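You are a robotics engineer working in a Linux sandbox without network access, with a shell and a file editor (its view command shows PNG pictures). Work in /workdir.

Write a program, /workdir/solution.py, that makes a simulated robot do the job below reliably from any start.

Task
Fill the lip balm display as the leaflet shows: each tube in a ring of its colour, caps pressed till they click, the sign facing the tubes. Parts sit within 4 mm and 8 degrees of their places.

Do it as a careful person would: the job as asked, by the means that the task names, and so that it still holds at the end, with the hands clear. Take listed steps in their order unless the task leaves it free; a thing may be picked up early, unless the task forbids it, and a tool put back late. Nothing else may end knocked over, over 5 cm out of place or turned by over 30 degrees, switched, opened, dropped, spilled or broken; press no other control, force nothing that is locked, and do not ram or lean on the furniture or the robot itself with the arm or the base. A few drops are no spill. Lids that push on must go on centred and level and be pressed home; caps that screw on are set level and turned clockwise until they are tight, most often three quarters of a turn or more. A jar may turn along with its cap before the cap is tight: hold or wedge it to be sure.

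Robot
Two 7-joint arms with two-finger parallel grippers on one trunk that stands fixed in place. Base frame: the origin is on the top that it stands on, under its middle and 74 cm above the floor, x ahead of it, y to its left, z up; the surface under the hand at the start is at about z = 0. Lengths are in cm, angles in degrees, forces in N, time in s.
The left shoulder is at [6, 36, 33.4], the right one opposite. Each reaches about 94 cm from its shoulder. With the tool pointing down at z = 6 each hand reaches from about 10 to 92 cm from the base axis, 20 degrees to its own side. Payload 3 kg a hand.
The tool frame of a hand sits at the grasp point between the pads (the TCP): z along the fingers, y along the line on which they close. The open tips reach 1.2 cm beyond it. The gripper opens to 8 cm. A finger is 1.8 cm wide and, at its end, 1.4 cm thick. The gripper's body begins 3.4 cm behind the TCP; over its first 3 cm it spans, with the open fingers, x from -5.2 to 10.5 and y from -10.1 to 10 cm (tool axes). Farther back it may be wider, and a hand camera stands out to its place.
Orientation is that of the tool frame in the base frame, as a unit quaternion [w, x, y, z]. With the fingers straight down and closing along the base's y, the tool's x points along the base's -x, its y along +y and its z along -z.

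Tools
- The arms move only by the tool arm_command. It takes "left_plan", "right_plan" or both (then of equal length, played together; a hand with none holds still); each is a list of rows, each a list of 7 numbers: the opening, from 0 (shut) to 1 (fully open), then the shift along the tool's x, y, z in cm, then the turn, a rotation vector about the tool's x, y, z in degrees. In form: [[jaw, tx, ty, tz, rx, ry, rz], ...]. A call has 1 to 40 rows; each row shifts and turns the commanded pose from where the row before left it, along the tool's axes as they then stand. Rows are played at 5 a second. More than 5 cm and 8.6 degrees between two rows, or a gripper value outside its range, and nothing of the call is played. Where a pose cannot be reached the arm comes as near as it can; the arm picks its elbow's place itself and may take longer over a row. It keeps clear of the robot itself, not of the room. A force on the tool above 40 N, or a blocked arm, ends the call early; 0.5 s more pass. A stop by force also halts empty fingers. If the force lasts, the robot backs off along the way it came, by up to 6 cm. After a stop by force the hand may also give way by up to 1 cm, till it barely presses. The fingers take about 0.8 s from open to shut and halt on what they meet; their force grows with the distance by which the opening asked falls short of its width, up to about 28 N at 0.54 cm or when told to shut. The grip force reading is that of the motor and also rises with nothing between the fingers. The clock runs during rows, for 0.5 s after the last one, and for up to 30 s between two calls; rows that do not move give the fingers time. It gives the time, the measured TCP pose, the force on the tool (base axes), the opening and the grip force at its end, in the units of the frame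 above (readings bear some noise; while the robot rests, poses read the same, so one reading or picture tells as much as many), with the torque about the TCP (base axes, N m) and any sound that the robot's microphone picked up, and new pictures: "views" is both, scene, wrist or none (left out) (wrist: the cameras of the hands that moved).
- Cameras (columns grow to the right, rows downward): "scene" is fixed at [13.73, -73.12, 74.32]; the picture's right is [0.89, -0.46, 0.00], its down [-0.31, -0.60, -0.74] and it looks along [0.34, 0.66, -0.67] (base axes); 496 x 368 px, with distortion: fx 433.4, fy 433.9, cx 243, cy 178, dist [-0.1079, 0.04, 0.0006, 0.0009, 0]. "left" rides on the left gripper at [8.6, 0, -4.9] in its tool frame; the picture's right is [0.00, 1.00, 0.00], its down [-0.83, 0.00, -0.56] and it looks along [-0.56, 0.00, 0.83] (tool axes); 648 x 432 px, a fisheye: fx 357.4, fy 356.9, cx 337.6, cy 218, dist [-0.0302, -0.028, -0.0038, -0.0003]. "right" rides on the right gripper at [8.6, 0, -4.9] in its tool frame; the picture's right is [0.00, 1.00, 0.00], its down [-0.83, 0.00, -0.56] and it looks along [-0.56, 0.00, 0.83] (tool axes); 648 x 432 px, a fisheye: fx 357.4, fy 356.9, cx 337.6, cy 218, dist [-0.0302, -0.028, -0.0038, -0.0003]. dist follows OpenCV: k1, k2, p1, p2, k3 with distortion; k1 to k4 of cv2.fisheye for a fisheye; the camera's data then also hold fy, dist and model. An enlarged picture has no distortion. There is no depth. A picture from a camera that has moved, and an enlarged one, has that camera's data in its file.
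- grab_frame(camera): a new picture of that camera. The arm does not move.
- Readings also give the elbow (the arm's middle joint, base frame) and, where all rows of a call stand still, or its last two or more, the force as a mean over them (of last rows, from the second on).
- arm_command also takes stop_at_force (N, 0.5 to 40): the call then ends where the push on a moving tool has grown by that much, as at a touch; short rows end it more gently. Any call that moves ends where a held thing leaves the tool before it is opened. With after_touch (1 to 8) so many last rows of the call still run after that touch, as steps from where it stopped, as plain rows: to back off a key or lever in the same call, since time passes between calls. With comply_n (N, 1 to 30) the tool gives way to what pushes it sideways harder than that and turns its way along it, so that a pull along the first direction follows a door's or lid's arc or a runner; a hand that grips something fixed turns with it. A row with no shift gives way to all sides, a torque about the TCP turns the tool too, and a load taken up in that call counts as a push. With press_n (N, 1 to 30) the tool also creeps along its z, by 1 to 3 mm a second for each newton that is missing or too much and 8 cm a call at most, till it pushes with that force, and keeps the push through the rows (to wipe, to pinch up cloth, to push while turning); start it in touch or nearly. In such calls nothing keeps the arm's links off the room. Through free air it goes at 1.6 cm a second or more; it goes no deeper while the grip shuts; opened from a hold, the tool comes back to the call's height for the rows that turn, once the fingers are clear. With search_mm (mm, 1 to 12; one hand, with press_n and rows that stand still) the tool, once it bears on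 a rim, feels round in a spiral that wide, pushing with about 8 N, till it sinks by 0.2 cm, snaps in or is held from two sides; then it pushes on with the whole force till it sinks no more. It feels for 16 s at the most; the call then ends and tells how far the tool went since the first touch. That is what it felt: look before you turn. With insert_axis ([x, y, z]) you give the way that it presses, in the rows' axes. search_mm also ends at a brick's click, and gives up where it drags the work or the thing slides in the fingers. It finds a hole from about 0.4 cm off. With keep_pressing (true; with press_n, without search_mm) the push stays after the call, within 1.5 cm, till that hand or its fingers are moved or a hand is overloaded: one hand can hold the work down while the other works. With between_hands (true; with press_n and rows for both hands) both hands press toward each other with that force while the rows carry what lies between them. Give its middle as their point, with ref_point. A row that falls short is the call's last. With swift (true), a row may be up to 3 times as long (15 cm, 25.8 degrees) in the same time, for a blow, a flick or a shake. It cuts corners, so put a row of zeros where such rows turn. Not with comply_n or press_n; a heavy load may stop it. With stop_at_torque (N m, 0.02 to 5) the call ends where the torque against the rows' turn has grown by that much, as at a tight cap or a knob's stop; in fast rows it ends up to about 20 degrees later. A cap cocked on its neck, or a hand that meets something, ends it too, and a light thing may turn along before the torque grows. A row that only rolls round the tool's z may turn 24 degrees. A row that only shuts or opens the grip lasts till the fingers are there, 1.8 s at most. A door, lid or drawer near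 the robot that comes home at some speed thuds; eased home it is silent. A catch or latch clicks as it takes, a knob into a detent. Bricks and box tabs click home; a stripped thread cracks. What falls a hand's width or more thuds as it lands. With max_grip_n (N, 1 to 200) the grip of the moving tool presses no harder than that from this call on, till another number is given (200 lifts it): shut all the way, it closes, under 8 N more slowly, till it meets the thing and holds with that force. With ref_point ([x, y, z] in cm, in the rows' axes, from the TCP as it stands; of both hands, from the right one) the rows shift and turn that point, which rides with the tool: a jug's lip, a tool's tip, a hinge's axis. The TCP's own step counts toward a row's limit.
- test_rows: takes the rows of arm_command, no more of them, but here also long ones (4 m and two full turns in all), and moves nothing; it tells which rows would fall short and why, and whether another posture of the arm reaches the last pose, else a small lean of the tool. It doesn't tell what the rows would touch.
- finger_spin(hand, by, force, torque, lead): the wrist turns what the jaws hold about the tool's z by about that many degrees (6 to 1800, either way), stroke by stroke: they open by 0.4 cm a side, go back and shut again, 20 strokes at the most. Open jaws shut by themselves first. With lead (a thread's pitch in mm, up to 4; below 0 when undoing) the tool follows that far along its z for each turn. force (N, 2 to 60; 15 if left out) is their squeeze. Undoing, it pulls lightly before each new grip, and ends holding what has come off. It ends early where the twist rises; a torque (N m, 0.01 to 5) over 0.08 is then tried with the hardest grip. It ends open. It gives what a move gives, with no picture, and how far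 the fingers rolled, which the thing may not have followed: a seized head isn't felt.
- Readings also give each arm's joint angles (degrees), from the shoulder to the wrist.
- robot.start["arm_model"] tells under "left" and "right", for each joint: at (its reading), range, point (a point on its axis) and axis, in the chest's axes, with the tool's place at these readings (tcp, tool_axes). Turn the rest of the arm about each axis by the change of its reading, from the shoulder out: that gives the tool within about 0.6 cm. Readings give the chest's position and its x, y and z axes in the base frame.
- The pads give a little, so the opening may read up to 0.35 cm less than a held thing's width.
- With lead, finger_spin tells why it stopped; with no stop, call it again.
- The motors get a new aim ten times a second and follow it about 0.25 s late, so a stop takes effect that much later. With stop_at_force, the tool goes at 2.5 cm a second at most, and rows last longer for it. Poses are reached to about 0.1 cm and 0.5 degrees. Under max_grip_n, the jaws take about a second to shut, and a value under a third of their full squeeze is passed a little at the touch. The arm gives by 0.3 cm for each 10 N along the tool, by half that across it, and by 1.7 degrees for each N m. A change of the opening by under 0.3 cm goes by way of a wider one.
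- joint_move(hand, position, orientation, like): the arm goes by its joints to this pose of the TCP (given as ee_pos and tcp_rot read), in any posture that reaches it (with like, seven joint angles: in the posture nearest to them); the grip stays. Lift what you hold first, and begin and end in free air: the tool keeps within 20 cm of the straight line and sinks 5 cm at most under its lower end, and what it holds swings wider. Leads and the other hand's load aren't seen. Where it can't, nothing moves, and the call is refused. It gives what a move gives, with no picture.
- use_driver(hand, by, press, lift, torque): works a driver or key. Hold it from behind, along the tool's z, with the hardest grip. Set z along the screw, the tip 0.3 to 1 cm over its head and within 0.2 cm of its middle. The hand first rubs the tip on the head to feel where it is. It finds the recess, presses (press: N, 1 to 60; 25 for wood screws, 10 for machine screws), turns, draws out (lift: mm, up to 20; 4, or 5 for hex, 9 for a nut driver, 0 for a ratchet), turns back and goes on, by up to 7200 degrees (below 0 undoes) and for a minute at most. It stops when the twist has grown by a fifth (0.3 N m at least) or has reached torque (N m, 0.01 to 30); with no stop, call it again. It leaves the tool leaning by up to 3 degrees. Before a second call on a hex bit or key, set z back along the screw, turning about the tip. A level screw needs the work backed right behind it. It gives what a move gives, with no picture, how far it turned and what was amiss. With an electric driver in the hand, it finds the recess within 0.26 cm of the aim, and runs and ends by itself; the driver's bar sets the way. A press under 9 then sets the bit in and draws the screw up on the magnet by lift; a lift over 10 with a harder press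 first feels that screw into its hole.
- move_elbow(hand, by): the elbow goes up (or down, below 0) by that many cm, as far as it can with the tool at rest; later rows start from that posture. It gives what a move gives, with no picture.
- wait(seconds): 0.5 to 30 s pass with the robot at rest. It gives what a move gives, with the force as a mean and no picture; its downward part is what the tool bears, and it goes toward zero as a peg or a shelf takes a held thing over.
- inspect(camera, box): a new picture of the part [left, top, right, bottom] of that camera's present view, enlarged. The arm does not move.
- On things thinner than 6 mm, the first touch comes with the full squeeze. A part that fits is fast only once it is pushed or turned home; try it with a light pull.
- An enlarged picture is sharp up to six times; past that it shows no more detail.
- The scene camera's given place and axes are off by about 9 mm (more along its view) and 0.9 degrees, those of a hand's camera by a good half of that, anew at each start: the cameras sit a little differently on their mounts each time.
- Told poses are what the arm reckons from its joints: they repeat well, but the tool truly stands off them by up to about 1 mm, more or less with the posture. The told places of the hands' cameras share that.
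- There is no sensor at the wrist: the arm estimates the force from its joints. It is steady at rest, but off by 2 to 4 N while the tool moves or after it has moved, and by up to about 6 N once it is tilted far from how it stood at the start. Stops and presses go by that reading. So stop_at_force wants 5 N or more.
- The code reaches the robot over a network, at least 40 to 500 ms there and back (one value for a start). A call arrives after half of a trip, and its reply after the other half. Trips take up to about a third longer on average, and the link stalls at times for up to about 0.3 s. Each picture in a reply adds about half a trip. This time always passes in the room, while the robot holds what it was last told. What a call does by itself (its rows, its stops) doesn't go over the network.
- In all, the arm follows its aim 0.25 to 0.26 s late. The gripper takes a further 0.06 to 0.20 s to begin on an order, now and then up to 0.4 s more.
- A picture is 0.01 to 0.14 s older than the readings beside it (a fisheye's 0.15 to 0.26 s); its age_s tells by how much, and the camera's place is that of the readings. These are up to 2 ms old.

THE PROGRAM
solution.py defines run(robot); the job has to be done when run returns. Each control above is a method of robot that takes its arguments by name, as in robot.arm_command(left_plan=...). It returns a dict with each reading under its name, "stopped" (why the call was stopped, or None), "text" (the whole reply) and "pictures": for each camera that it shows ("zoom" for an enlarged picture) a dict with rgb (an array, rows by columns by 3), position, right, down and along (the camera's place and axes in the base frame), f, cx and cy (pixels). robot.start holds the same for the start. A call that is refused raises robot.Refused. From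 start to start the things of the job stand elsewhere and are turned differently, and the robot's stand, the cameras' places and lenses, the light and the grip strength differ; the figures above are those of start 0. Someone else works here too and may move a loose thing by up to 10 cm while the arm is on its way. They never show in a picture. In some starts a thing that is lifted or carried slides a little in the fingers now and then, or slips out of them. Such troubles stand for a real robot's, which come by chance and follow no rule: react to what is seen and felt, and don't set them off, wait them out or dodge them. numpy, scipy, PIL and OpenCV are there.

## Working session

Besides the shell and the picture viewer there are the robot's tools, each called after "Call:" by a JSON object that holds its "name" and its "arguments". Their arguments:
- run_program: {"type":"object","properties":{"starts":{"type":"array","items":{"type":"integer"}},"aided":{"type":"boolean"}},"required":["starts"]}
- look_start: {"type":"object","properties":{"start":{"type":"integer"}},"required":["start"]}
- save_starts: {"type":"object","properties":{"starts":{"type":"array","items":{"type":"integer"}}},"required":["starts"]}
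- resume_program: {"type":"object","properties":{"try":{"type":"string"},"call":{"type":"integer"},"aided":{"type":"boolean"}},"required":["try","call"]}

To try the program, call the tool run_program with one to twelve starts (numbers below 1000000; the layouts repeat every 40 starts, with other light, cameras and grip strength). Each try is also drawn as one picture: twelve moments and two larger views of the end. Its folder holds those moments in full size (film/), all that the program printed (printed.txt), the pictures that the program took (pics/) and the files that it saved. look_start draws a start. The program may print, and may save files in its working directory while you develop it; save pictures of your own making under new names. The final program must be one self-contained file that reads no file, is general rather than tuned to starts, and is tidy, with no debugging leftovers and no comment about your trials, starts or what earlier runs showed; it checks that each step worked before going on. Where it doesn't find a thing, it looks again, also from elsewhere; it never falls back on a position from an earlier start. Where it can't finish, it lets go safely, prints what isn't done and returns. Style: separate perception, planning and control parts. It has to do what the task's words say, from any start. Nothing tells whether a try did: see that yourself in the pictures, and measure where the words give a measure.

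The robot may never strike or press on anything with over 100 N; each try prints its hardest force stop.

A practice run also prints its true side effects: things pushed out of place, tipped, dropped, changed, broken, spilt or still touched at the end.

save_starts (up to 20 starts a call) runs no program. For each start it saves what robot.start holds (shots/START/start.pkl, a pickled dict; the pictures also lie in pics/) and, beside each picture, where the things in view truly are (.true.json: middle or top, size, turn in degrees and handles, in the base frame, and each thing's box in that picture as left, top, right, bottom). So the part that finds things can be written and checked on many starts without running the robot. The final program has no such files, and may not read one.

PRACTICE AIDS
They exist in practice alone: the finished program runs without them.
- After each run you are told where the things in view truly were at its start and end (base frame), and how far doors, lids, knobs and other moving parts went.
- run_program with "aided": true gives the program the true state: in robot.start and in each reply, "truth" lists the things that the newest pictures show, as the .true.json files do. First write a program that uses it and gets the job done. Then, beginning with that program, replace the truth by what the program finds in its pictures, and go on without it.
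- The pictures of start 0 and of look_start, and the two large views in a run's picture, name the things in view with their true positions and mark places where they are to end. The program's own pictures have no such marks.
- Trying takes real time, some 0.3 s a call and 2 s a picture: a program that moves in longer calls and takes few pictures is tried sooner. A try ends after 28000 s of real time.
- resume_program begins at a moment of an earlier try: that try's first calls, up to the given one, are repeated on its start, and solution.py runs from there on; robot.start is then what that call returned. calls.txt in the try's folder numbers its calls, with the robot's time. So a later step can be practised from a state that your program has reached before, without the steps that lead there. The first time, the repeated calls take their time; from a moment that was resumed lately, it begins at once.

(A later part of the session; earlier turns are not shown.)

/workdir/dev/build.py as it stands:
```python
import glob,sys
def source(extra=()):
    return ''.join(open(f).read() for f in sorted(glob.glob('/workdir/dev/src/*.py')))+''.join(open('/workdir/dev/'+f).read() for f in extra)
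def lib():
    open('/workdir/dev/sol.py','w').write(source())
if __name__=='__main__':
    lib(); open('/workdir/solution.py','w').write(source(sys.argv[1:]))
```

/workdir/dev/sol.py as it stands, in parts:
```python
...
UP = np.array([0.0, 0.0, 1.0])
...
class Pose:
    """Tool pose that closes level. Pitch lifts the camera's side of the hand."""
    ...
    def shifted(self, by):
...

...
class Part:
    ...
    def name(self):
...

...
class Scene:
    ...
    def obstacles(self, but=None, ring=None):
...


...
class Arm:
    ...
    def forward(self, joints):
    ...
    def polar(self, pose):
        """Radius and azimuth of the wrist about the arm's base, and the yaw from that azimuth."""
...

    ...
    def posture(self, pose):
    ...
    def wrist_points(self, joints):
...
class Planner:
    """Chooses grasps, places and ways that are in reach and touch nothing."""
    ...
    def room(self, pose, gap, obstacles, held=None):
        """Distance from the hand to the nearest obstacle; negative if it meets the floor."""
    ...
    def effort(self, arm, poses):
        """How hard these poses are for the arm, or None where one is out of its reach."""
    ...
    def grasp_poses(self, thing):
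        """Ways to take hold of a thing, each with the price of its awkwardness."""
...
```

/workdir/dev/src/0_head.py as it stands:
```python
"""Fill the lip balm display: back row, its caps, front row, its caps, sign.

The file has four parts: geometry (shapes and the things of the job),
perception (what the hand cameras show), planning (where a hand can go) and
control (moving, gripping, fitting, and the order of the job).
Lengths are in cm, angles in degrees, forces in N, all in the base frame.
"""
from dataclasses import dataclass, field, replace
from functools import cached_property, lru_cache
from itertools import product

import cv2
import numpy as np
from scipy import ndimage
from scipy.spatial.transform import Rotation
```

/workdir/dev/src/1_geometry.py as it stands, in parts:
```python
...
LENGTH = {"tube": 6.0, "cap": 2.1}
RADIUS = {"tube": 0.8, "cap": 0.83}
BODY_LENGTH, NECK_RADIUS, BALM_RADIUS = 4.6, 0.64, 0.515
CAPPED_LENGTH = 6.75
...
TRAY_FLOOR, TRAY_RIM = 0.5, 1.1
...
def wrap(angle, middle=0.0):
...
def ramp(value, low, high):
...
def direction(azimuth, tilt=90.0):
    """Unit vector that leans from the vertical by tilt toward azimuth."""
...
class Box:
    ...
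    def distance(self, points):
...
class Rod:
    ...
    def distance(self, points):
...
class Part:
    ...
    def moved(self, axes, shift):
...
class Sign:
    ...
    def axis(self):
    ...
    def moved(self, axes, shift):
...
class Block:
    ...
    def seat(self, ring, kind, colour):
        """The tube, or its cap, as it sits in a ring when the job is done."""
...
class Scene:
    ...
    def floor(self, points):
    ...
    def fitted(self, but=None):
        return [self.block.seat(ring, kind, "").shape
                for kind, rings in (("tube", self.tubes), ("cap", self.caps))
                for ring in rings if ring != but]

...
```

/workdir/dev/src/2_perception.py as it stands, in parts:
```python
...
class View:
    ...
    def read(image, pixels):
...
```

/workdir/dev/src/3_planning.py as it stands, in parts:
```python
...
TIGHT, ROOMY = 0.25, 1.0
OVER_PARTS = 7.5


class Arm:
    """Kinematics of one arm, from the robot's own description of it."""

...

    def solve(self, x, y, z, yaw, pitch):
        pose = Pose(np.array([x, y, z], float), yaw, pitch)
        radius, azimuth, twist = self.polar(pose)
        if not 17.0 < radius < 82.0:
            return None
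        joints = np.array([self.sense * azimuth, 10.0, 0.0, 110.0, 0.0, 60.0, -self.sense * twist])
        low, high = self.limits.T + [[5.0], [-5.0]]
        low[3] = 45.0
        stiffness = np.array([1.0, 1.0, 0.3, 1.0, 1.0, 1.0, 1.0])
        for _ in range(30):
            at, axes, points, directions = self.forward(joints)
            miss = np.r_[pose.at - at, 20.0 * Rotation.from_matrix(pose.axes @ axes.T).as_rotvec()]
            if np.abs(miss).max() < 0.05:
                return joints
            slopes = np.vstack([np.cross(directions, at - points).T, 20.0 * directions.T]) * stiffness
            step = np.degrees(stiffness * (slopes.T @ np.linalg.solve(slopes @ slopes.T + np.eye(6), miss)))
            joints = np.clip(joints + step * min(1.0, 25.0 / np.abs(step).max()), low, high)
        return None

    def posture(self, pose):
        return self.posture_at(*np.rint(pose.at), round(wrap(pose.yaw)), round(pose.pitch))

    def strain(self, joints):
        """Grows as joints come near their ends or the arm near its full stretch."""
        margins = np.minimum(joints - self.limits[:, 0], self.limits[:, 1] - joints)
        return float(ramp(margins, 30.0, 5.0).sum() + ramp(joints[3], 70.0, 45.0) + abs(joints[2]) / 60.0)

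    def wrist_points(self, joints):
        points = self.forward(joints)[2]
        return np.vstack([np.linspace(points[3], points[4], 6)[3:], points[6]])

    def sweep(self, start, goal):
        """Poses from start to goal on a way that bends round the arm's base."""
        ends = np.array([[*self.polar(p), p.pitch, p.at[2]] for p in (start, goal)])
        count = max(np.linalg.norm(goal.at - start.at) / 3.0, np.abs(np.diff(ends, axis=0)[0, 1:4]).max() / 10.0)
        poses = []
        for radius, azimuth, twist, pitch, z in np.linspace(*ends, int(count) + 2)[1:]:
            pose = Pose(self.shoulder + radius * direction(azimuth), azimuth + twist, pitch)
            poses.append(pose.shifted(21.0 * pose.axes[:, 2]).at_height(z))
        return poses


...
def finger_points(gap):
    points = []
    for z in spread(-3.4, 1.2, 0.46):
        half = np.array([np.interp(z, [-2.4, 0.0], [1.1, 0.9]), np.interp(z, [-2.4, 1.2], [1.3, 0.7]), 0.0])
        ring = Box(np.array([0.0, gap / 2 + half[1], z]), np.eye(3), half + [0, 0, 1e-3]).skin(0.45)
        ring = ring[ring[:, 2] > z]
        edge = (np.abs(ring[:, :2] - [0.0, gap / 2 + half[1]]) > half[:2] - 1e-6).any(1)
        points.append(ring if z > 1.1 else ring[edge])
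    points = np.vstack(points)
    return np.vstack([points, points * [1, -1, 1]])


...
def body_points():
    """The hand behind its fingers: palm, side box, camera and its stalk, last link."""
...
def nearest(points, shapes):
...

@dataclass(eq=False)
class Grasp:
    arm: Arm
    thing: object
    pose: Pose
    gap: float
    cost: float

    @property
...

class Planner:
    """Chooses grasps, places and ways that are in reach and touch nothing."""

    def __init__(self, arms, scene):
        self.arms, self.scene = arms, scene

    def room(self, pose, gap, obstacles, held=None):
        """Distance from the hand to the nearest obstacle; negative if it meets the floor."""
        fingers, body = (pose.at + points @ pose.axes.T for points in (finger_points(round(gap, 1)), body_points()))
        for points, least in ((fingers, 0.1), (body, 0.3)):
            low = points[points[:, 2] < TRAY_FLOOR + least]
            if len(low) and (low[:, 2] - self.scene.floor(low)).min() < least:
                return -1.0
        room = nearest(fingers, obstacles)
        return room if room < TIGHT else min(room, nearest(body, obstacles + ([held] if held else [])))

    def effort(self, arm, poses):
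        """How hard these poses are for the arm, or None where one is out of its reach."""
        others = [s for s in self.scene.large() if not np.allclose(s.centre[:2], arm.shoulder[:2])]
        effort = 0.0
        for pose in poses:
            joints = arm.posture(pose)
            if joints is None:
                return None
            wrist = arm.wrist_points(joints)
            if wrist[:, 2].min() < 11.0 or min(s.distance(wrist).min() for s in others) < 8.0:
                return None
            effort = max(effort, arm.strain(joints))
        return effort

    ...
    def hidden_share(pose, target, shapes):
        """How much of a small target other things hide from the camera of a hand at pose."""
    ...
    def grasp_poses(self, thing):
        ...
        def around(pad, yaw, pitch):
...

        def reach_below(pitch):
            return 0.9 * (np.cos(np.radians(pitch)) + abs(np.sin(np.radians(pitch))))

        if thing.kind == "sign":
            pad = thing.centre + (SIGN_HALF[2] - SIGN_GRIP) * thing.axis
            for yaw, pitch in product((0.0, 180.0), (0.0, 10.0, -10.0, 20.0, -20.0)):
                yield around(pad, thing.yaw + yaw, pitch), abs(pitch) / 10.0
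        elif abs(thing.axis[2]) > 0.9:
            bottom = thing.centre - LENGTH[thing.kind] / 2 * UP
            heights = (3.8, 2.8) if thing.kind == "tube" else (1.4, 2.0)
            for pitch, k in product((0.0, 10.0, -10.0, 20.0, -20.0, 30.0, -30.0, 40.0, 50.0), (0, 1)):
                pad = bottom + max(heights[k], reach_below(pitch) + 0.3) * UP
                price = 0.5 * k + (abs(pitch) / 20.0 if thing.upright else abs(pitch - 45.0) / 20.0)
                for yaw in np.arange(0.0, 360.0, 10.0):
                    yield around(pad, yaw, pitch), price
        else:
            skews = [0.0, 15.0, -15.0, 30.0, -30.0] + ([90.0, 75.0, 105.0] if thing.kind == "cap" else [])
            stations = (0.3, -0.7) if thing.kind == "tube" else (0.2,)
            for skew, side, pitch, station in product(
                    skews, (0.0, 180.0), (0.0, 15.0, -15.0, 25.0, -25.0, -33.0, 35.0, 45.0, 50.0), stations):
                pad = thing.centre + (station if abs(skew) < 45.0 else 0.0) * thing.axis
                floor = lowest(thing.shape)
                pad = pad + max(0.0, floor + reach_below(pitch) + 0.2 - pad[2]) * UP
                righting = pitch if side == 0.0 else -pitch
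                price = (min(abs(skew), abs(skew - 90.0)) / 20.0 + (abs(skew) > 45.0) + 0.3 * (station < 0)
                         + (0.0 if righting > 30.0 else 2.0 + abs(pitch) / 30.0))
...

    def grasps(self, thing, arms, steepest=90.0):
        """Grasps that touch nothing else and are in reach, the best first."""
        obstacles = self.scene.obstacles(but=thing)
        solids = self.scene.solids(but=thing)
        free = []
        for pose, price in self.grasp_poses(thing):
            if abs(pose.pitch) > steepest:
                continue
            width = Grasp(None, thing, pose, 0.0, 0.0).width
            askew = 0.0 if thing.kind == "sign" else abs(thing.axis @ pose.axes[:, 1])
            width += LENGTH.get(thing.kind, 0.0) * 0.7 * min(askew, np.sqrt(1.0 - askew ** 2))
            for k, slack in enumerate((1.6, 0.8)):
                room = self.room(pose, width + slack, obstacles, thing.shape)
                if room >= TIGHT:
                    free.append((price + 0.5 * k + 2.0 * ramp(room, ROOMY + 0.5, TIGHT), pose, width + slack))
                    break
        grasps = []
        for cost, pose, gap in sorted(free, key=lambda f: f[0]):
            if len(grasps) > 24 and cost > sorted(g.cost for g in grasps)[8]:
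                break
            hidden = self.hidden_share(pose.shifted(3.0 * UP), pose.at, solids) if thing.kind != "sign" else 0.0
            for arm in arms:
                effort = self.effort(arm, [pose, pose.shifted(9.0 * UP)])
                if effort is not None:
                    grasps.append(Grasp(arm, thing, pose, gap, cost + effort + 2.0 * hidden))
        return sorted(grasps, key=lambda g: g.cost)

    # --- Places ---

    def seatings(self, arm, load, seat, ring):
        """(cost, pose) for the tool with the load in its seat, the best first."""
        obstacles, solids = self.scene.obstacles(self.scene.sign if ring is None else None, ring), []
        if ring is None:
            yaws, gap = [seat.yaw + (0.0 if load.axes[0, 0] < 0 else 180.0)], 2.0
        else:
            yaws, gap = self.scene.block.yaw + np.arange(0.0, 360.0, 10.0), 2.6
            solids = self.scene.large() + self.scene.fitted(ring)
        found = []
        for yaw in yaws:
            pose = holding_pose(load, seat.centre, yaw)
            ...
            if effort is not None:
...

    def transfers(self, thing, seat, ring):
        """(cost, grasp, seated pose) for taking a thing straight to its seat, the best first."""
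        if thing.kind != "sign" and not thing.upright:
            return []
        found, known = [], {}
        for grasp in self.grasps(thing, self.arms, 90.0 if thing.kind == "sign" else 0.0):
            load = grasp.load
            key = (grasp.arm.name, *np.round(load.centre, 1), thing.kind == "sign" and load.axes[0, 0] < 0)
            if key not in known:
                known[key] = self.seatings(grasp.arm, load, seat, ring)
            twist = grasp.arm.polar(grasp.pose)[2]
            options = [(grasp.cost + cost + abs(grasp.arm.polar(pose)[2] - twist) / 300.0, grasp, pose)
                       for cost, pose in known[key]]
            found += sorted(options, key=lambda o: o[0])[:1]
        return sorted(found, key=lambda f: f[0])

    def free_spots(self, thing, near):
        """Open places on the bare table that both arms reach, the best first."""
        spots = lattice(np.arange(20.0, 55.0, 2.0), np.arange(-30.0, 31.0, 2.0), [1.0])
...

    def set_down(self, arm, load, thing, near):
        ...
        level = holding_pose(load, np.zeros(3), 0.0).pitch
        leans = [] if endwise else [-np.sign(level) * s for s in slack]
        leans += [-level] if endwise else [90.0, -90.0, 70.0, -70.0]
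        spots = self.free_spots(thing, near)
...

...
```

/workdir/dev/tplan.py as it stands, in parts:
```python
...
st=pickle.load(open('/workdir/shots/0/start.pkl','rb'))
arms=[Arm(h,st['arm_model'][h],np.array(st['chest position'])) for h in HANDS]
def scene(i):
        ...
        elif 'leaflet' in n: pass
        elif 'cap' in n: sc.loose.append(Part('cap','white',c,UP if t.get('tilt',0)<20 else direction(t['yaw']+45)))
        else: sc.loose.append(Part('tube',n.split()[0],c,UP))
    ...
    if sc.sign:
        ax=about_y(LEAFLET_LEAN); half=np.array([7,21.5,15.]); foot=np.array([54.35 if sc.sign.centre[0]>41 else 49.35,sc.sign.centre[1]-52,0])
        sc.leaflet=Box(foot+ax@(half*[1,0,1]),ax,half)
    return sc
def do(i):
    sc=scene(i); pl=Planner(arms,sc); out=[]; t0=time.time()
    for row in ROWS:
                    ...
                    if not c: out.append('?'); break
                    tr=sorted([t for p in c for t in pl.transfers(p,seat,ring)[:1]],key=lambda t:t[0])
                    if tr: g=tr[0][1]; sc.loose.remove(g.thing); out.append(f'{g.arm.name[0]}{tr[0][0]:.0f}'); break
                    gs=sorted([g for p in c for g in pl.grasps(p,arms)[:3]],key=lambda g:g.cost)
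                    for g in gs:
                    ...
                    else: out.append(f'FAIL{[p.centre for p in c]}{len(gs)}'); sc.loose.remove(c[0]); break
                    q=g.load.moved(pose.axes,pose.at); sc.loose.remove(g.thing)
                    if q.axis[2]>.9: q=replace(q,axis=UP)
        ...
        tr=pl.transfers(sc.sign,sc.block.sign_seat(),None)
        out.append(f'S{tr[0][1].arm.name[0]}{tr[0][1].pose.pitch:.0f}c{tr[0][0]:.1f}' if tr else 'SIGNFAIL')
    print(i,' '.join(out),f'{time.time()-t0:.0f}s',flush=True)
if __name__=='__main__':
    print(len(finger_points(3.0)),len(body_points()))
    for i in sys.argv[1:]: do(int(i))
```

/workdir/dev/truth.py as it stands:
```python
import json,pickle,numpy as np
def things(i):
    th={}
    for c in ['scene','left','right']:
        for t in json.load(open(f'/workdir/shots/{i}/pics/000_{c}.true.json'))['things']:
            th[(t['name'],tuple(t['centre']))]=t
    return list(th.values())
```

```bash
cd /workdir/dev; cat /tmp/bash_jobs.1000/ed8e51be6195/rc 2>/dev/null; pgrep -af tplan; cat a.txt b.txt
```

```text
454 1941
0 l0 l0 [l[ 21.9 -28.6]p-20>-20 c1.3] l1 l0 r0 r0 l0 l0 l1 [l[ 38.1 -19.9]p0>0 c0.4] [r[54. 10.]p0>0 c0.0] [r[54. 10.]p0>0 c0.0] l3 r1 l1 FAIL[array([45.1, 25.5,  1.6])]0 Sr0c0.1 35s
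1 l1 l0 l1 l1 l0 l0 r1 [r[37.1 24.4]p-10>-10 c0.5] l0 l0 [r[ 49.6 -37.3]p0>0 c0.2] [r[50. -2.]p0>0 c0.0] [r[50. -2.]p0>0 c0.0] [l[ 24.2 -41.3]p-30>-30 c1.8] l3 [l[41.7  6.5]p20>20 c1.0] l1 [l[41.1 30.4]p-20>-20 c1.7] l1 [r[39.1 10.7]p-30>-24 c3.0] l1 Sr0c0.8 56s
2 [r[ 50.9 -40.8]p0>0 c0.1] l0 l0 l0 r1 l0 l0 r1 r1 r2 [r[ 33.4 -51. ]p10>10 c1.5] [r[48. -4.]p0>0 c0.0] [r[48. -2.]p0>0 c0.0] [l[ 31.1 -44.5]p30>30 c1.7] l3 [r[18.2 23.5]p-10>-10 c0.5] l1 [l[43.8 30.8]p20>20 c1.2] l1 [l[34.1  5.9]p0>0 c4.2] [l[ 46. -14.]p0>0 c2.0] [l[ 46. -14.]p0>0 c2.0] Sl0c1.6 43s
3 l0 l0 l0 l0 l0 r1 r1 r0 r2 [l[ 20.1 -24.2]p20>20 c1.3] [r[50. -2.]p0>0 c0.0] [r[50. -2.]p0>0 c0.0] r4 r2 [l[50.5 12.3]p-10>-10 c0.5] l1 [r[37.9 12.8]p-20>-20 c1.1] l1 Sr0c2.3 35s
4 l0 r1 r1 r0 r0 r0 l1 [r[24.5 42.1]p-20>-20 c2.2] r0 r1 [l[20.3 -1.1]p0>0 c0.5] [l[20. -2.]p0>0 c0.5] [l[20. -2.]p0>0 c0.5] r4 [r[38.7 37.6]p-30>-24 c2.2] r1 FAIL[array([18.6, 32.6,  0.8]), array([44.6, 26.8,  1.1])]0 FAIL[array([44.6, 26.8,  1.1])]0 Sl0c1.0 43s
5 l0 l0 [l[ 31.9 -41.7]p-20>-20 c1.6] l1 [l[ 22.2 -25.2]p-10>-10 c0.6] l1 r0 r0 l0 [r[22.2 27.5]p10>10 c0.5] r0 l1 [l[ 38.2 -37. ]p-10>-10 c0.8] [l[24. -4.]p0>0 c0.2] [l[24. -4.]p0>0 c0.2] l3 [r[18.7 21.6]p10>10 c0.5] l1 [r[50. 23.]p-15>-15 c2.5] [r[54. 10.]p-15>-15 c2.8] [r[54. 10.]p-15>-15 c2.8] [r[54. 10.]p-15>-15 c2.8] [r[54. 10.]p-15>-15 c2.8] [r[54. 10.]p-15>-15 c2.8] Sr0c0.5 49s
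6 l0 l0 l0 l0 l0 r0 r0 r0 l1 [l[ 34.9 -34. ]p0>0 c0.1] [r[54. 10.]p0>0 c0.0] [r[54. 10.]p0>0 c0.0] [l[ 36.1 -39.5]p-10>-10 c1.1] r3 r1 l1 [r[21.4 29.5]p-20>-20 c1.0] r1 Sl0c1.7 35s
7 l0 l0 [r[ 49.8 -47.6]p0>0 c0.1] l1 [r[ 38.  -51.5]p0>0 c0.8] l1 l0 l0 l1 [r[27.1 19.5]p0>0 c0.0] l1 [r[ 32.5 -47.3]p10>10 c1.6] r1 [l[ 21.2 -34.7]p40>40 c2.9] [r[22.  2.]p0>0 c0.4] [r[22.  2.]p0>0 c0.4] [l[ 21.7 -39.1]p30>30 c1.7] l3 r1 r1 [r[22.1 29.5]p20>20 c1.0] l1 Sl0c0.5 52s
8 l1 l0 l0 r2 l0 l1 r1 r1 [r[ 41.  -48.5]p0>0 c0.7] l0 [r[ 29.9 -46. ]p20>20 c2.2] [r[30.  2.]p0>0 c0.1] [r[30.  2.]p0>0 c0.1] [l[ 21.  -35.7]p-30>-30 c2.0] l3 [r[13.7 10.3]p20>20 c1.0] l1 [r[14.5 22. ]p20>20 c1.0] l1 [r[39.5 11.6]p-30>-24 c4.8] l1 Sl0c0.8 50s
9 [l[ 20.6 -34.5]p40>40 c2.0] r1 r1 [r[51.1 -2.8]p40>40 c4.0] l1 [r[ 32.1 -45.3]p20>20 c2.1] l1 r0 r0 r1 l0 r2 FAIL[array([ 51.7, -42.1,   3. ])]0 [l[ 32. -35.]p0>0 c0.1] [l[ 38. -18.]p0>0 c0.0] [l[ 38. -18.]p0>0 c0.0] r1 [l[35.9 40.3]p20>20 c1.8] [r[50. 12.]p0>0 c0.0] [r[50. 12.]p0>0 c0.0] [r[50. 12.]p0>0 c0.0] [r[50. 12.]p0>0 c0.0] [r[50. 12.]p0>0 c0.0] Sr0c0.6 52s
10 r0 r0 l1 l1 r0 r1 [r[37.3 25.1]p10>10 c1.8] r0 [r[18.3 24.6]p20>20 c2.7] r0 l1 [l[23.6 -5.4]p0>0 c0.1] [l[30. -8.]p0>0 c0.0] [l[30. -8.]p0>0 c0.0] [l[ 22.  -25.5]p-10>-10 c0.6] l3 FAIL[array([18. , 36.2,  1.1]), array([22.4, 54.8,  1.1]), array([30.3, 45. ,  1.6])]0 FAIL[array([22.4, 54.8,  1.1]), array([30.3, 45. ,  1.6])]0 FAIL[array([30.3, 45. ,  1.6])]0 Sr-10c1.7 60s
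11 r0 r0 ? r0 r0 r0 l1 [r[38.1 24.1]p-10>-10 c0.5] r0 [r[ 51.5 -14.3]p0>0 c0.0] [l[ 44. -14.]p0>0 c0.0] [l[ 44. -14.]p0>0 c0.0] [r[ 50.6 -32.2]p0>0 c0.1] [l[ 32. -10.]p0>0 c0.0] [l[ 32. -10.]p0>0 c0.0] r3 [l[49.4 39.4]p-10>-10 c0.5] [r[44. 18.]p0>0 c0.0] [r[44. 18.]p0>0 c0.0] r1 [l[32.2 50.9]p10>10 c1.5] r1 Sr-10c1.8 55s
12 l1 l0 l0 l0 r0 l0 r1 l1 l1 FAIL[array([ 18.9, -44.8,   3.5])]0 l3 [r[16.1 16.9]p20>20 c1.0] l1 [r[34.3 17.5]p-30>-24 c3.8] l1 FAIL[array([17.4, 26.9,  1.1])]0 Sr0c0.4 41s
13 l1 l0 l0 [l[ 17.2 -18.3]p10>10 c0.6] l0 l1 r1 r0 r1 l1 [l[ 22.8 -25.5]p-10>-10 c0.6] [r[36. 14.]p0>0 c0.0] [r[36. 14.]p0>0 c0.0] [l[ 13.5 -15.5]p-20>-20 c1.2] l3 [r[34.9 34.9]p-30>-24 c3.1] l1 FAIL[array([34.2, 42.6,  1.6]), array([16. , 31.3,  1.1])]0 FAIL[array([16. , 31.3,  1.1])]0 Sr0c1.1 48s
14 l1 r1 ? r1 l1 r0 r0 r0 l1 [l[ 20.6 -25.3]p-20>-20 c1.2] [l[ 36. -16.]p0>0 c0.0] [l[ 36. -16.]p0>0 c0.0] r4 l1 [r[20.7 25.4]p-10>-10 c0.5] r1 [l[40.8 16.3]p20>20 c1.0] r1 SIGNFAIL 40s
15 l0 l0 l1 l1 l0 r1 r1 r1 r1 [l[ 20.5 -26.1]p-20>-20 c1.2] [l[ 44. -18.]p0>0 c0.0] [l[ 44. -18.]p0>0 c0.0] l3 [l[43.8  9.6]p10>10 c0.5] r1 [r[26.2 35.8]p10>10 c0.5] r1 [r[39.  23.9]p-30>-24 c2.5] l1 Sl0c0.6 41s
16 l0 l0 l1 l1 r0 r0 r0 r0 l1 [l[ 37.9 -36.7]p-10>-10 c0.9] [l[ 34. -14.]p0>0 c0.0] [l[ 34. -14.]p0>0 c0.0] r4 l1 r1 [r[33.8 37.1]p-10>-10 c0.8] r1 Sl0c1.1 32s
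17 l1 l0 l1 l0 r0 r1 [l[45.9 17.1]p-10>-10 c0.5] l0 [l[44.2 11.2]p-10>-10 c0.5] l0 [r[ 33.8 -47.2]p10>10 c1.5] l1 [r[ 44.9 -35.5]p0>0 c0.6] [r[50.  6.]p0>0 c0.0] [r[50.  6.]p0>0 c0.0] [l[ 21.2 -37.9]p40>40 c2.1] l3 [r[17.  13.2]p-10>-10 c0.5] l1 FAIL[array([17.1, 32.6,  1.1]), array([10.7,  5.1,  1.1])]0 FAIL[array([10.7,  5.1,  1.1])]0 Sr0c0.4 66s
18 r0 r0 l0 l0 r0 r0 l0 l1 r1 [r[ 34.6 -40.9]p10>10 c1.6] [l[ 40. -22.]p0>0 c0.0] [l[ 40. -22.]p0>0 c0.0] r4 [r[39.3 27. ]p-30>-24 c2.6] r1 FAIL[array([23.8, 44.2,  1.1])]0 ? Sr0c0.0 35s
19 l1 l0 r1 r1 r0 r0 l0 l0 l0 [l[ 23.7 -28.1]p-10>-10 c0.6] [l[ 36. -16.]p0>0 c0.0] [l[ 36. -16.]p0>0 c0.0] l3 l1 [r[36.7 27.9]p-10>-10 c0.5] r1 FAIL[array([18.6, 37.9,  1.1])]0 Sr0c1.1 32s
454 1941
20 r0 l0 r2 l0 r0 r0 r0 l1 r1 [l[ 15.6 -26.2]p40>40 c2.6] [l[ 40. -22.]p0>0 c0.0] [l[ 42. -22.]p0>0 c0.0] l3 [r[25.9 36.2]p10>10 c0.5] r1 [l[42.8 15.3]p-20>-20 c3.2] r1 [r[37.8 21. ]p30>24 c3.9] l1 Sr0c0.1 47s
21 l0 l0 l1 l1 l0 r0 [l[49.7 27.2]p-10>-10 c0.5] r0 [l[45.3 11.2]p-20>-20 c1.0] r0 r2 [r[ 51.1 -33.6]p0>0 c0.1] [r[52.  4.]p0>0 c0.0] [r[52.  4.]p0>0 c0.0] [l[ 23.2 -34.7]p-20>-20 c1.3] l3 [r[24.9 36.6]p20>20 c1.0] l1 [r[40.4 17.4]p-30>-24 c4.7] l1 ? Sl0c2.0 43s
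22 l0 l0 [l[ 20.5 -26.3]p-20>-20 c1.3] r1 r0 l0 l0 r0 r0 l1 [r[ 39.9 -44.2]p0>0 c0.9] [r[30.  8.]p0>0 c0.0] [r[30.  8.]p0>0 c0.0] r4 [r[24.3 33.3]p-10>-10 c0.5] l1 [r[37.7 20.4]p-20>-20 c1.7] l1 [r[38.3 25.4]p-20>-20 c1.1] l1 Sr0c0.5 43s
23 l0 l0 l0 l0 l0 [l[51.4 20.2]p-10>-10 c0.5] l0 [l[50.1 15.4]p-10>-10 c0.5] l0 [r[40.2 30.2]p20>20 c1.0] l0 l1 [r[ 50.5 -35. ]p0>0 c0.2] [l[ 44. -18.]p0>0 c0.0] [l[ 44. -18.]p0>0 c0.0] [l[ 20.9 -37.7]p-30>-30 c2.0] [r[42. -4.]p0>0 c0.0] [r[42. -4.]p0>0 c0.0] [r[38.4 11.7]p-20>-20 c1.4] l1 ? ? Sl0c0.5 49s
24 l1 r1 l1 l1 r0 l0 [l[45.5 38.7]p-10>-10 c0.7] l0 [r[33.4 34. ]p-20>-20 c2.0] l0 [l[14.7 -9.1]p-20>-20 c1.2] r1 [l[ 22.4 -26.5]p-20>-20 c1.2] [l[ 38. -18.]p0>0 c0.0] [l[ 38. -18.]p0>0 c0.0] [l[ 12.5 -14.9]p-30>-30 c1.6] r4 FAIL[array([12.3, 10.1,  1.1]), array([26.4, 45.9,  1.1])]0 FAIL[array([26.4, 45.9,  1.1])]0 ? Sr0c0.1 56s
25 r1 l1 [l[ 20.4 -25.6]p30>30 c1.7] l0 l0 r0 r0 l0 r0 l1 [l[ 39.9 -35. ]p10>10 c0.7] [l[ 40. -20.]p0>0 c0.0] [l[ 40. -20.]p0>0 c0.0] [l[ 23.4 -30.5]p-20>-20 c1.2] l3 [r[21.1 29. ]p20>20 c1.0] l1 [r[23.1 20.5]p0>0 c2.0] [r[54. 10.]p0>0 c2.0] [r[54. 10.]p0>0 c2.0] [r[54. 10.]p0>0 c2.0] [r[54. 10.]p0>0 c2.0] [r[54. 10.]p0>0 c2.0] Sr0c0.3 66s
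26 l0 l0 r1 l0 l0 r0 r0 r0 l0 [l[ 22.1 -23.8]p-10>-10 c0.6] [l[22. -2.]p0>0 c0.4] [l[22. -2.]p0>0 c0.4] r4 [r[40.5 21.2]p-30>-24 c4.4] r1 FAIL[array([46.2, 17.2,  1.6]), array([46.2, 25.3,  1.6])]0 FAIL[array([46.2, 25.3,  1.6])]0 Sr0c1.6 29s
27 r0 r0 r0 l0 r0 r1 [l[51.2 29.5]p-10>-10 c0.5] r0 [r[22.1 26.9]p10>10 c0.5] l0 r1 [r[ 42.5 -37.3]p0>0 c0.8] [l[ 40. -20.]p0>0 c0.0] [l[ 40. -20.]p0>0 c0.0] [l[ 25.  -30.6]p-10>-10 c0.6] r3 [r[36.7 32.9]p-10>-10 c0.5] r1 [l[41.3 45. ]p-20>-20 c1.6] r1 FAIL[array([14.2, 25.2,  1.1])]0 Sl0c0.9 63s
28 l0 l0 r1 l0 r1 r0 r1 [l[51.4 23.8]p-10>-10 c0.5] r0 r1 [l[24.2 -5.6]p0>0 c0.1] [r[20.  2.]p0>0 c0.5] [r[20.  2.]p0>0 c0.5] [l[ 38.2 -36.6]p-10>-10 c0.8] r3 [l[51.2 31.9]p-10>-10 c0.5] r1 [r[21.9 29.1]p20>20 c1.0] r1 [l[37.3 43. ]p10>10 c1.3] r1 Sr0c0.5 47s
29 l0 l0 l0 r2 r0 r0 l0 [l[50.1 24.7]p-10>-10 c0.5] l0 l1 [l[ 31.  -43.3]p20>20 c1.5] [r[54.  4.]p0>0 c0.0] [r[54.  4.]p0>0 c0.0] l4 [l[51.  14.9]p-10>-10 c0.5] r1 [r[37.2 31.3]p-10>-10 c0.5] l1 [r[21.8 32.1]p-20>-20 c1.0] l1 Sr0c0.1 50s
30 r0 r1 l1 l1 r0 r0 r0 r0 r1 [l[ 31.6 -32. ]p0>0 c0.0] [l[ 38. -18.]p0>0 c0.0] [l[ 38. -18.]p0>0 c0.0] r4 [l[52.5 43.5]p0>0 c0.0] r1 [l[32.1 49.8]p10>10 c1.5] r1 FAIL[array([20.6, 42.4,  1.1])]0 Sl0c1.0 42s
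31 r1 l0 [l[ 21.8 -26.6]p-20>-20 c1.2] l0 l1 r0 r0 l0 l0 l1 [l[ 33.1 -39.7]p-10>-10 c1.1] [l[ 40. -22.]p0>0 c0.0] [l[ 40. -22.]p0>0 c0.0] [l[ 26.9 -40.4]p-10>-10 c1.2] l3 [r[15.  17.6]p20>20 c1.0] r1 [r[35.7 22.5]p-20>-20 c1.1] l1 [r[36.3 37.8]p-20>-20 c1.4] l1 Sr0c0.1 53s
32 l1 l0 r1 r1 r0 l0 r0 [l[50.5 11.1]p-10>-10 c0.5] r0 l1 [r[ 38.8 -37.6]p0>0 c1.0] [r[54.  8.]p0>0 c0.0] [r[54.  8.]p0>0 c0.0] [l[ 22.9 -36.2]p30>30 c1.7] l3 [r[37.7 24.5]p-20>-20 c1.1] l1 [r[38.4 15.4]p-20>-20 c1.6] l1 [l[40.3 29.1]p-30>-24 c3.4] l1 Sr0c0.2 62s
33 r0 l1 l1 r1 r0 r0 l0 [l[50.7 29.4]p-10>-10 c0.5] l0 l1 [r[ 46.9 -42.8]p0>0 c0.4] [l[ 40. -22.]p0>0 c0.0] [l[ 40. -22.]p0>0 c0.0] [l[ 17.1 -28.2]p40>40 c2.9] l3 [l[51.1 35.6]p-10>-10 c0.5] r1 [r[22.8 28.4]p10>10 c0.5] l1 FAIL[array([21.7, 35.7,  1.1])]0 Sr0c0.1 49s
34 l0 l1 l1 l1 l0 r0 r0 r0 [r[46.6 -3.7]p-10>-10 c2.4] l0 [r[46.  -7.9]p0>0 c0.0] [l[ 38. -18.]p0>0 c0.0] [l[ 38. -18.]p0>0 c0.0] FAIL[array([ 50.7, -17.7,   3. ])]0 l1 r1 [r[32.7 34.7]p-10>-10 c0.5] r1 Sl0c1.9 37s
35 l0 l0 r1 l0 l0 l0 r0 l0 r1 [l[ 25.2 -25.9]p0>0 c0.0] [r[20.  2.]p0>0 c0.5] [r[20.  2.]p0>0 c0.5] [l[ 21.9 -34.8]p-30>-30 c1.7] l3 [r[18.2 18.1]p10>10 c0.5] l1 [l[54.8 -4.9]p10>10 c1.8] l1 [r[39.5 11.8]p-30>-24 c3.3] r1 Sl0c0.6 42s
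36 l0 l0 r0 r0 l0 r0 r0 [l[51.1 29.6]p-10>-10 c0.5] r0 l0 [l[ 45.4 -18.6]p0>0 c0.0] [l[ 40. -22.]p0>0 c0.0] [l[ 40. -22.]p0>0 c0.0] [l[ 32.9 -39. ]p-10>-10 c0.8] r3 [r[23.  30.3]p-10>-10 c0.5] l1 [r[29.  40.2]p-10>-10 c0.8] r1 FAIL[array([37.6, 15.5,  1.1])]0 Sl0c1.9 59s
37 l1 l0 r1 [l[ 28.  -37.5]p-10>-10 c0.6] l0 l0 l1 r1 r1 l0 [l[ 21.7 -34.5]p-30>-30 c1.7] [r[30.  8.]p0>0 c0.0] [r[30.  8.]p0>0 c0.0] r5 [r[21.9 20.1]p0>0 c0.0] l1 [l[52.3 26.5]p-10>-10 c0.5] l1 [r[21.4 29.9]p-20>-20 c1.0] l1 Sl0c1.0 44s
38 l0 l0 FAIL[array([ 16.7, -30.5,   3. ])]0 l0 l0 l0 l1 [r[22.3 25.5]p-10>-10 c0.5] l0 l1 [l[ 33.2 -42.7]p30>30 c1.7] [r[50.  8.]p0>0 c0.0] [r[50.  8.]p0>0 c0.0] [l[ 16.5 -22.7]p-30>-30 c1.7] l3 [r[15.4  6.3]p10>10 c0.9] l1 [r[34.5 18. ]p-20>-20 c2.0] r2 FAIL[array([20.7, 34.5,  1.1])]0 Sr0c0.4 55s
```

```bash
cd /workdir/dev; kill -- -$(cat /tmp/bash_jobs.1000/ed8e51be6195/pid) 2>/dev/null; cat > tdiag.py <<'E'
from tplan import *
import collections
cases=[(0,45.1,25.5),(4,18.6,32.6),(4,44.6,26.8),(9,51.7,-42.1),(10,18,36.2),(10,22.4,54.8),(10,30.3,45),(12,18.9,-44.8),(12,17.4,26.9),(13,34.2,42.6),(13,16,31.3),(17,10.7,5.1),(18,23.8,44.2),(24,12.3,10.1),(26,46.2,17.2),(34,50.7,-17.7),(36,37.6,15.5),(38,16.7,-30.5)]
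for i,x,y in cases:
    sc=scene(i); pl=Planner(arms,sc); p=min(sc.loose,key=lambda p:np.hypot(p.centre[0]-x,p.centre[1]-y)); sc.loose=[p]
    ob=sc.obstacles(but=p); free=[]
    for pose,price in pl.grasp_poses(p):
        if pl.room(pose,2.5,ob)>.25: free.append(pose)
    why=collections.Counter()
    for pose in free:
        for a in arms:
            j=a.posture(pose)
            if j is None: why[a.name[0]+'ik']+=1; continue
            if a.posture(pose.shifted(9*UP)) is None: why[a.name[0]+'ik9']+=1; continue
            why[a.name[0]+('wrist' if pl.effort(a,[pose,pose.shifted(9*UP)]) is None else 'ok')]+=1
    print(i,p.centre,'sign',sc.sign.centre[:2],'block',sc.block.origin[:2],'free',len(free),dict(why))
E
OMP_NUM_THREADS=1 timeout 300 python tdiag.py
```

```text
0 [45.1 25.5  1.6] sign [42.3 27.3] block [35.5 -5.5] free 2 {'lwrist': 2, 'rik': 2}
4 [18.6 32.6  0.8] sign [43.5 38.5] block [41.8 16.8] free 25 {'lik': 17, 'rwrist': 20, 'lik9': 8, 'rik': 5}
4 [44.6 26.8  1.1] sign [43.5 38.5] block [41.8 16.8] free 26 {'lwrist': 18, 'rwrist': 26, 'lik': 7, 'lik9': 1}
9 [ 51.7 -42.1   3. ] sign [40.3 27.5] block [18.6  3. ] free 0 {}
10 [18.  36.2  1.1] sign [38.5 38.5] block [29.2 11. ] free 48 {'lik': 34, 'rwrist': 32, 'rik': 16, 'lik9': 14}
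10 [22.4 54.8  1.1] sign [38.5 38.5] block [29.2 11. ] free 628 {'lik': 268, 'rik': 628, 'lik9': 244, 'lwrist': 116}
10 [30.3 45.   1.6] sign [38.5 38.5] block [29.2 11. ] free 200 {'lik': 97, 'rik': 184, 'lik9': 93, 'rwrist': 16, 'lwrist': 10}
12 [ 18.9 -44.8   3.5] sign [38.5 23.5] block [30.5 -5.5] free 176 {'lik': 175, 'rik': 148, 'lwrist': 1, 'rwrist': 16, 'rik9': 12}
12 [17.4 26.9  1.1] sign [38.5 23.5] block [30.5 -5.5] free 138 {'lik': 112, 'rwrist': 126, 'rik9': 2, 'rik': 10, 'lik9': 14, 'lwrist': 12}
13 [34.2 42.6  1.6] sign [38.5 35.3] block [28.8 -4.4] free 74 {'lik9': 31, 'rik': 68, 'lik': 21, 'lwrist': 22, 'rwrist': 6}
13 [16.  31.3  1.1] sign [38.5 35.3] block [28.8 -4.4] free 16 {'lik': 10, 'rwrist': 16, 'lik9': 6}
17 [10.7  5.1  1.1] sign [38.5 23.5] block [30.5 -5.6] free 129 {'lik9': 46, 'rwrist': 129, 'lwrist': 69, 'lik': 14}
18 [23.8 44.2  1.1] sign [43.5 28.5] block [35.5 -0.5] free 472 {'lik': 368, 'rik': 412, 'lik9': 60, 'rwrist': 58, 'lwrist': 44, 'rik9': 2}
24 [12.3 10.1  1.1] sign [37.9 32.2] block [34.1  7.2] free 268 {'lik': 98, 'rwrist': 268, 'lik9': 138, 'lwrist': 32}
26 [46.2 17.2  1.6] sign [43.5 18.2] block [41.5 -6.3] free 2 {'lwrist': 2, 'rwrist': 2}
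34 [ 50.7 -17.7   3. ] sign [40.3 41.9] block [34.1  5.3] free 0 {}
36 [37.6 15.5  1.1] sign [43.5 28.5] block [35.8  0.3] free 113 {'lwrist': 88, 'rwrist': 90, 'lik9': 8, 'rik': 13, 'lok': 10, 'rok': 10, 'lik': 7}
38 [ 16.7 -30.5   3. ] sign [38.5 25.2] block [31.  -7.1] free 48 {'lwrist': 44, 'rik': 36, 'rik9': 12, 'lik': 4}
```

```bash
cd /workdir/dev; cat > t.py <<'E'
from tplan import *
a=arms[0]; sc=scene(10); pl=Planner(arms,sc)
for p in (0,10,20,30,40,50):
  for z in (1.7,10.7):
    pose=Pose(np.array([22.4,54.8,z]),50.,p); j=a.posture(pose); print(p,z,a.polar(pose)[0].round(),j, None if j is None else a.wrist_points(j)[2:].ravel(), pl.effort(a,[pose]))
j=np.array(st['left_joint angles']); print(a.forward(j)[0],st['left_ee_pos'],a.forward(j)[2][3],st['left_elbow'])
E
OMP_NUM_THREADS=1 python t.py
```

```text
0 1.7 25.0 None None None
0 10.7 25.0 None None None
10 1.7 29.0 None None None
10 10.7 29.0 None None None
20 1.7 32.0 [-49.9  11.7   0.  166.9   0.1  21.3   0. ] [21.2 54.1 24.5 24.2 57.6 11.4] 0.9178622577168079
20 10.7 32.0 None None None
30 1.7 35.0 [-49.9  14.7   0.  160.3   0.1  34.9   0. ] [23.7 57.1 24.3 25.2 58.8 10.6] None
30 10.7 35.0 [-49.9  -5.4   0.  162.9   0.1  52.5   0.1] [23.8 57.1 33.3 25.2 58.8 19.7] 0.7558879165304386
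40 1.7 38.0 [-49.9  19.2   0.  153.3   0.1  47.5   0. ] [26.2 60.  23.5 26.1 59.9  9.7] None
40 10.7 38.0 [-49.9   1.4   0.  156.    0.1  62.6   0. ] [26.2 60.  32.5 26.1 59.9 18.7] 0.47992880746763616
50 1.7 41.0 [-49.9  24.8   0.  146.    0.1  59.2   0. ] [28.6 62.8 22.1 26.9 60.9  8.4] None
50 10.7 41.0 [-49.9   8.5   0.  149.2   0.1  72.3   0. ] [28.6 62.8 31.  26.9 60.9 17.4] 0.20838919923061552
[52.6 13.4 29.9] [52.64, 13.48, 29.91] [11.9 33.  65.4] [11.91, 33.01, 65.41]
```

View /workdir/shots/10/pics/000_scene.png

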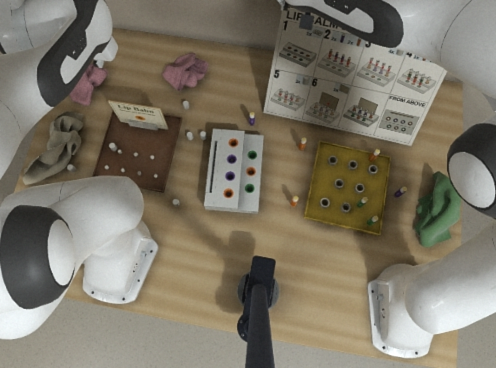

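```bash
cd /workdir/dev; python - <<'E'
s=open('src/3_planning.py').read()
def sub(a,b,cnt=1):
    global s
    assert a in s,a
    s=s.replace(a,b)
def between(a,b,new):
    global s
    i=s.index(a); j=s.index(b,i); s=s[:i]+new+s[j:]
between("    def solve(self","    def posture(self",'''    def solve(self, x, y, z, yaw, pitch):
        pose = Pose(np.array([x, y, z], float), yaw, pitch)
        radius, azimuth, twist = self.polar(pose)
        if not 22.0 < radius < 83.0:
            return None
        joints = np.array([self.sense * azimuth, 10.0, 0.0, 110.0, 0.0, 60.0, -self.sense * twist])
        low, high = self.limits.T + [[2.0], [-2.0]]
        low[3] = 42.0
        stiffness = np.array([1.0, 1.0, 0.3, 1.0, 1.0, 1.0, 1.0])
        worst = np.inf
        for _ in range(25):
            at, axes, points, directions = self.forward(joints)
            miss = np.r_[pose.at - at, 20.0 * Rotation.from_matrix(pose.axes @ axes.T).as_rotvec()]
            size = np.linalg.norm(miss)
            if size < 0.1:
                return joints
            if abs(size - worst) < 0.02 * size:
                break
            worst = size
            slopes = np.vstack([np.cross(directions, at - points).T, 20.0 * directions.T]) * stiffness
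            step = np.degrees(stiffness * (slopes.T @ np.linalg.solve(slopes @ slopes.T + np.eye(6), miss)))
            joints = np.clip(joints + step * min(1.0, 30.0 / np.abs(step).max()), low, high)
        return None

''')
between("    def wrist_points","    def sweep",'''    def wrist_points(self, joints):
        """Middles of balls of WRIST_RADIUS that cover the wrist and the end of the forearm."""
        at, axes, points, directions = self.forward(joints)
        forearm = np.linspace(points[3], points[4], 6)[3:]
        return np.vstack([forearm + 5.0 * directions[5], forearm - 5.0 * directions[5],
                          at - np.array([[20.0], [25.0]]) * axes[:, 2]])

''')
sub("OVER_PARTS = 7.5\n","OVER_PARTS = 7.5\nWRIST_RADIUS = 6.5\nHOVER = 8.0\nRELEASE_SLACK = 0.6\n")
sub("wrist[:, 2].min() < 11.0 or min(s.distance(wrist).min() for s in others) < 8.0","min(wrist[:, 2].min() - 3.0, *(s.distance(wrist).min() for s in others)) < WRIST_RADIUS")
s=s.replace("9.0 * UP","HOVER * UP")
sub("np.interp(z, [-2.4, 1.2], [1.3, 0.7])","np.interp(z, [-2.4, 0.0], [1.3, 0.7])")
between("    def room(self","    def effort",'''    def room(self, pose, gap, obstacles, held=None):
        """Distance from the hand to the nearest obstacle, or less than TIGHT if it grazes the floor."""
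        room = 4.0
        for points, least, shapes in ((finger_points(round(gap, 1)), 0.1, obstacles),
                                      (body_points(), 0.3, obstacles + ([held] if held else []))):
            points = pose.at + points @ pose.axes.T
            low = points[points[:, 2] < TRAY_FLOOR + least]
            if len(low) and (low[:, 2] - self.scene.floor(low)).min() < least:
                return -1.0
            room = min(room, nearest(points, shapes))
            if room < TIGHT:
                break
        return room

''')
between("        elif abs(thing.axis[2]) > 0.9:","        else:\n            skews",'''        elif abs(thing.axis[2]) > 0.9:
            bottom = thing.centre - LENGTH[thing.kind] / 2 * UP
            heights = (3.9, 2.9) if thing.kind == "tube" else (1.4, 2.0)
            pitches = (0.0, 10.0, -10.0, 20.0, -20.0, 30.0, -30.0, -35.0, 40.0, -40.0, 50.0, 55.0)
            for pitch, k, off in product(pitches, (0, 1), (0.0, 0.35, -0.35)):
                pad = bottom + max(heights[k], reach_below(pitch) + 0.3) * UP
                price = (0.5 * k + 6.0 * abs(off)
                         + (abs(pitch) if thing.upright else abs(pitch - 45.0)) / 20.0)
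                for yaw in np.arange(0.0, 360.0, 10.0) + self.scene.block.yaw % 10.0 * k:
                    yield around(pad + off * direction(yaw), yaw, pitch), price
''')
between("    def grasps(self","    # --- Places",'''    def grasps(self, thing, arms, steepest=90.0):
        """Grasps that touch nothing else and are in reach, the best first."""
        obstacles, solids = self.scene.obstacles(but=thing), self.scene.solids(but=thing)
        poses = sorted((p for p in self.grasp_poses(thing) if abs(p[0].pitch) <= steepest), key=lambda p: p[1])
        ready = []
        for pose, price in poses:
            while ready and ready[0].cost <= price + 0.5:
                yield ready.pop(0)
            near = [arm for arm in arms if 22.0 < arm.polar(pose)[0] < 83.0]
            width = Grasp(None, thing, pose, 0.0, 0.0).width
            if thing.kind != "sign":
                askew = min(abs(thing.axis @ pose.axes[:, 1]), 1.0)
                width += 0.7 * LENGTH[thing.kind] * min(askew, np.sqrt(1.0 - askew ** 2))
            for k, gap in enumerate((width + 1.6, width + 0.8) if near else ()):
                room = self.room(pose, gap, obstacles, thing.shape)
                if room >= TIGHT:
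                    cost = price + 0.5 * k + 2.0 * ramp(room, ROOMY + 0.5, TIGHT)
                    if thing.kind != "sign":
                        cost += 2.0 * self.hidden_share(pose.shifted(3.0 * UP), pose.at, solids)
                    efforts = [(arm, self.effort(arm, [pose, pose.shifted(HOVER * UP)])) for arm in near]
                    ready += [Grasp(arm, thing, pose, gap, cost + e) for arm, e in efforts if e is not None]
                    ready.sort(key=lambda grasp: grasp.cost)
                    break
        yield from ready

''')
sub("np.arange(0.0, 360.0, 10.0), 2.6","np.arange(0.0, 360.0, 10.0), 2 * RADIUS[load.kind] + RELEASE_SLACK")
between("    def transfers","    def free_spots",'''    def transfers(self, thing, seat, ring):
        """Ways to take a thing straight to its seat, the best first."""
        if thing.kind != "sign" and not thing.upright:
            return []
        found = []
        for arm in self.arms:
            known = {}
            for grasp in islice(self.grasps(thing, [arm], 20.0), 12):
                load = grasp.load
                key = (*np.round(load.centre, 1), thing.kind == "sign" and load.axes[0, 0] < 0)
                if key not in known and (len(known) < 3 or thing.kind == "sign"):
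                    known[key] = self.seatings(arm, load, seat, ring)
                twist = arm.polar(grasp.pose)[2]
                found += sorted((Transfer(grasp, pose, grasp.cost + cost + abs(arm.polar(pose)[2] - twist) / 300.0)
                                 for cost, pose in known.get(key, [])), key=lambda t: t.cost)[:1]
        return sorted(found, key=lambda t: t.cost)

''')
sub('''class Planner:''','''@dataclass(eq=False)
class Transfer:
    grasp: Grasp
    goal: Pose
    cost: float


class Planner:''')
sub("[-np.sign(level) * s for s in slack]","[-np.sign(level) * s for s in slack]")
sub("leans += [-level] if endwise else [90.0, -90.0, 70.0, -70.0]","leans += [-level] if endwise else sorted((90.0, -90.0, 70.0, -70.0), key=lambda a: abs(wrap(level + a)) - abs(a))")
open('src/3_planning.py','w').write(s)
s=open('src/0_head.py').read().replace("import product","import islice, product"); open('src/0_head.py','w').write(s)
s=open('src/1_geometry.py').read()
sub('''        return [self.block.seat(ring, kind, "").shape
                for kind, rings in (("tube", self.tubes), ("cap", self.caps))
                for ring in rings if ring != but]''','''        shapes = []
        for ring in self.tubes - {but}:
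            foot = self.block.seat(ring, "tube", "").foot
            stack = (((CAPPED_LENGTH, RADIUS["cap"]),) if ring in self.caps
                     else ((BODY_LENGTH, RADIUS["tube"]), (LENGTH["tube"], NECK_RADIUS)))
            shapes += [Rod(foot + top / 2 * UP, UP, radius, top / 2) for top, radius in stack]
        return shapes''')
open('src/1_geometry.py','w').write(s)
s=open('tplan.py').read()
sub("54.35 if sc.sign.centre[0]>41 else 49.35","54.35 if max(p.centre[0] for p in sc.loose if p.centre[1]<sc.sign.centre[1]-31)>47 or sc.sign.centre[0]>41 else 49.35")
sub("key=lambda t:t[0])","key=lambda t:t.cost)")
sub("g=tr[0][1]; sc.loose.remove(g.thing); out.append(f'{g.arm.name[0]}{tr[0][0]:.0f}'); break","g=tr[0].grasp; sc.loose.remove(g.thing); out.append(f'{g.arm.name[0]}{tr[0].cost:.0f}'); LOG.append((i,g.arm.name,g.pose.at,g.pose.yaw,g.pose.pitch,g.gap)); break")
sub("pl.grasps(p,arms)[:3]","islice(pl.grasps(p,arms),3)")
sub("q=g.load.moved(","LOG.append((i,g.arm.name,g.pose.at,g.pose.yaw,g.pose.pitch,g.gap)); q=g.load.moved(")
sub("f'S{tr[0][1].arm.name[0]}{tr[0][1].pose.pitch:.0f}c{tr[0][0]:.1f}'","f'S{tr[0].grasp.arm.name[0]}{tr[0].grasp.pose.pitch:.0f}c{tr[0].cost:.1f}'")
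sub("def do(i):","LOG=[]\ndef do(i):")
sub("direction(t['yaw']+45)","direction({2:0,4:45,5:0,25:0}.get(i,0))")
sub("    for i in sys.argv[1:]: do(int(i))","    for i in sys.argv[1:]: do(int(i))\n    pickle.dump(LOG,open(f'plan{sys.argv[1]}.pkl','wb'))")
sub("print(i,' '.join(out)","out=[o for o in out if len(o)>2 or o[-1] in '3456789']; print(i,' '.join(out)")
open('tplan.py','w').write(s)
E
export OMP_NUM_THREADS=1; (timeout 550 python tplan.py 0 4 9 10 12 13 14 > a.txt 2>&1 & timeout 550 python tplan.py 17 18 24 26 34 36 38 39 > b.txt 2>&1; wait); cat a.txt b.txt
```

```text
442 1941
0 l3 l3 [l[45.1 25.5]p-35>-29 c3.5] Sr0c0.1 106s
4 r3 [l[24.5 42.1]p30>30 c2.5] [l[18.6 32.6]p50>-28 c2.5] Sl0c1.0 121s
9 r3 [l[ 20.6 -34.5]p-35>-35 c1.8] l3 [r[ 45.  -10.7]p0>0 c0.0] [l[ 40. -18.]p0>0 c0.0] [l[ 40. -20.]p0>0 c0.0] l3 [l[35.9 40.3]p10>10 c1.5] [r[50. 12.]p0>0 c0.0] [r[50. 12.]p0>0 c0.0] Sr0c0.6 101s
10 [l[ 39.6 -24.5]p0>0 c0.0] [l[ 38. -18.]p0>0 c0.0] [l[ 38. -18.]p0>0 c0.0] l3 r3 [l[30.3 45. ]p-35>-29 c2.8] [r[18.  36.2]p55>55 c3.6] Sr-10c1.7 133s
442 1941
17 l3 [l[ 21.2 -37.9]p-40>-40 c2.2] [l[10.7  5.1]p-30>-30 c2.4] [r[17.1 32.6]p55>55 c3.3] Sr0c0.4 152s
18 r4 l3 r4 [l[23.8 44.2]p30>30 c2.5] Sr0c0.0 103s
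24 l4 l3 [l[ 12.5 -14.9]p-35>-35 c1.8] r5 [l[26.4 45.9]p30>30 c2.4] Sr0c0.1 150s
26 [l[46.2 25.3]p-35>-29 c3.2] [l[46.2 17.2]p-35>-29 c3.3] [r[40.5 21.2]p55>49 c3.8] Sr0c1.6 131s
```

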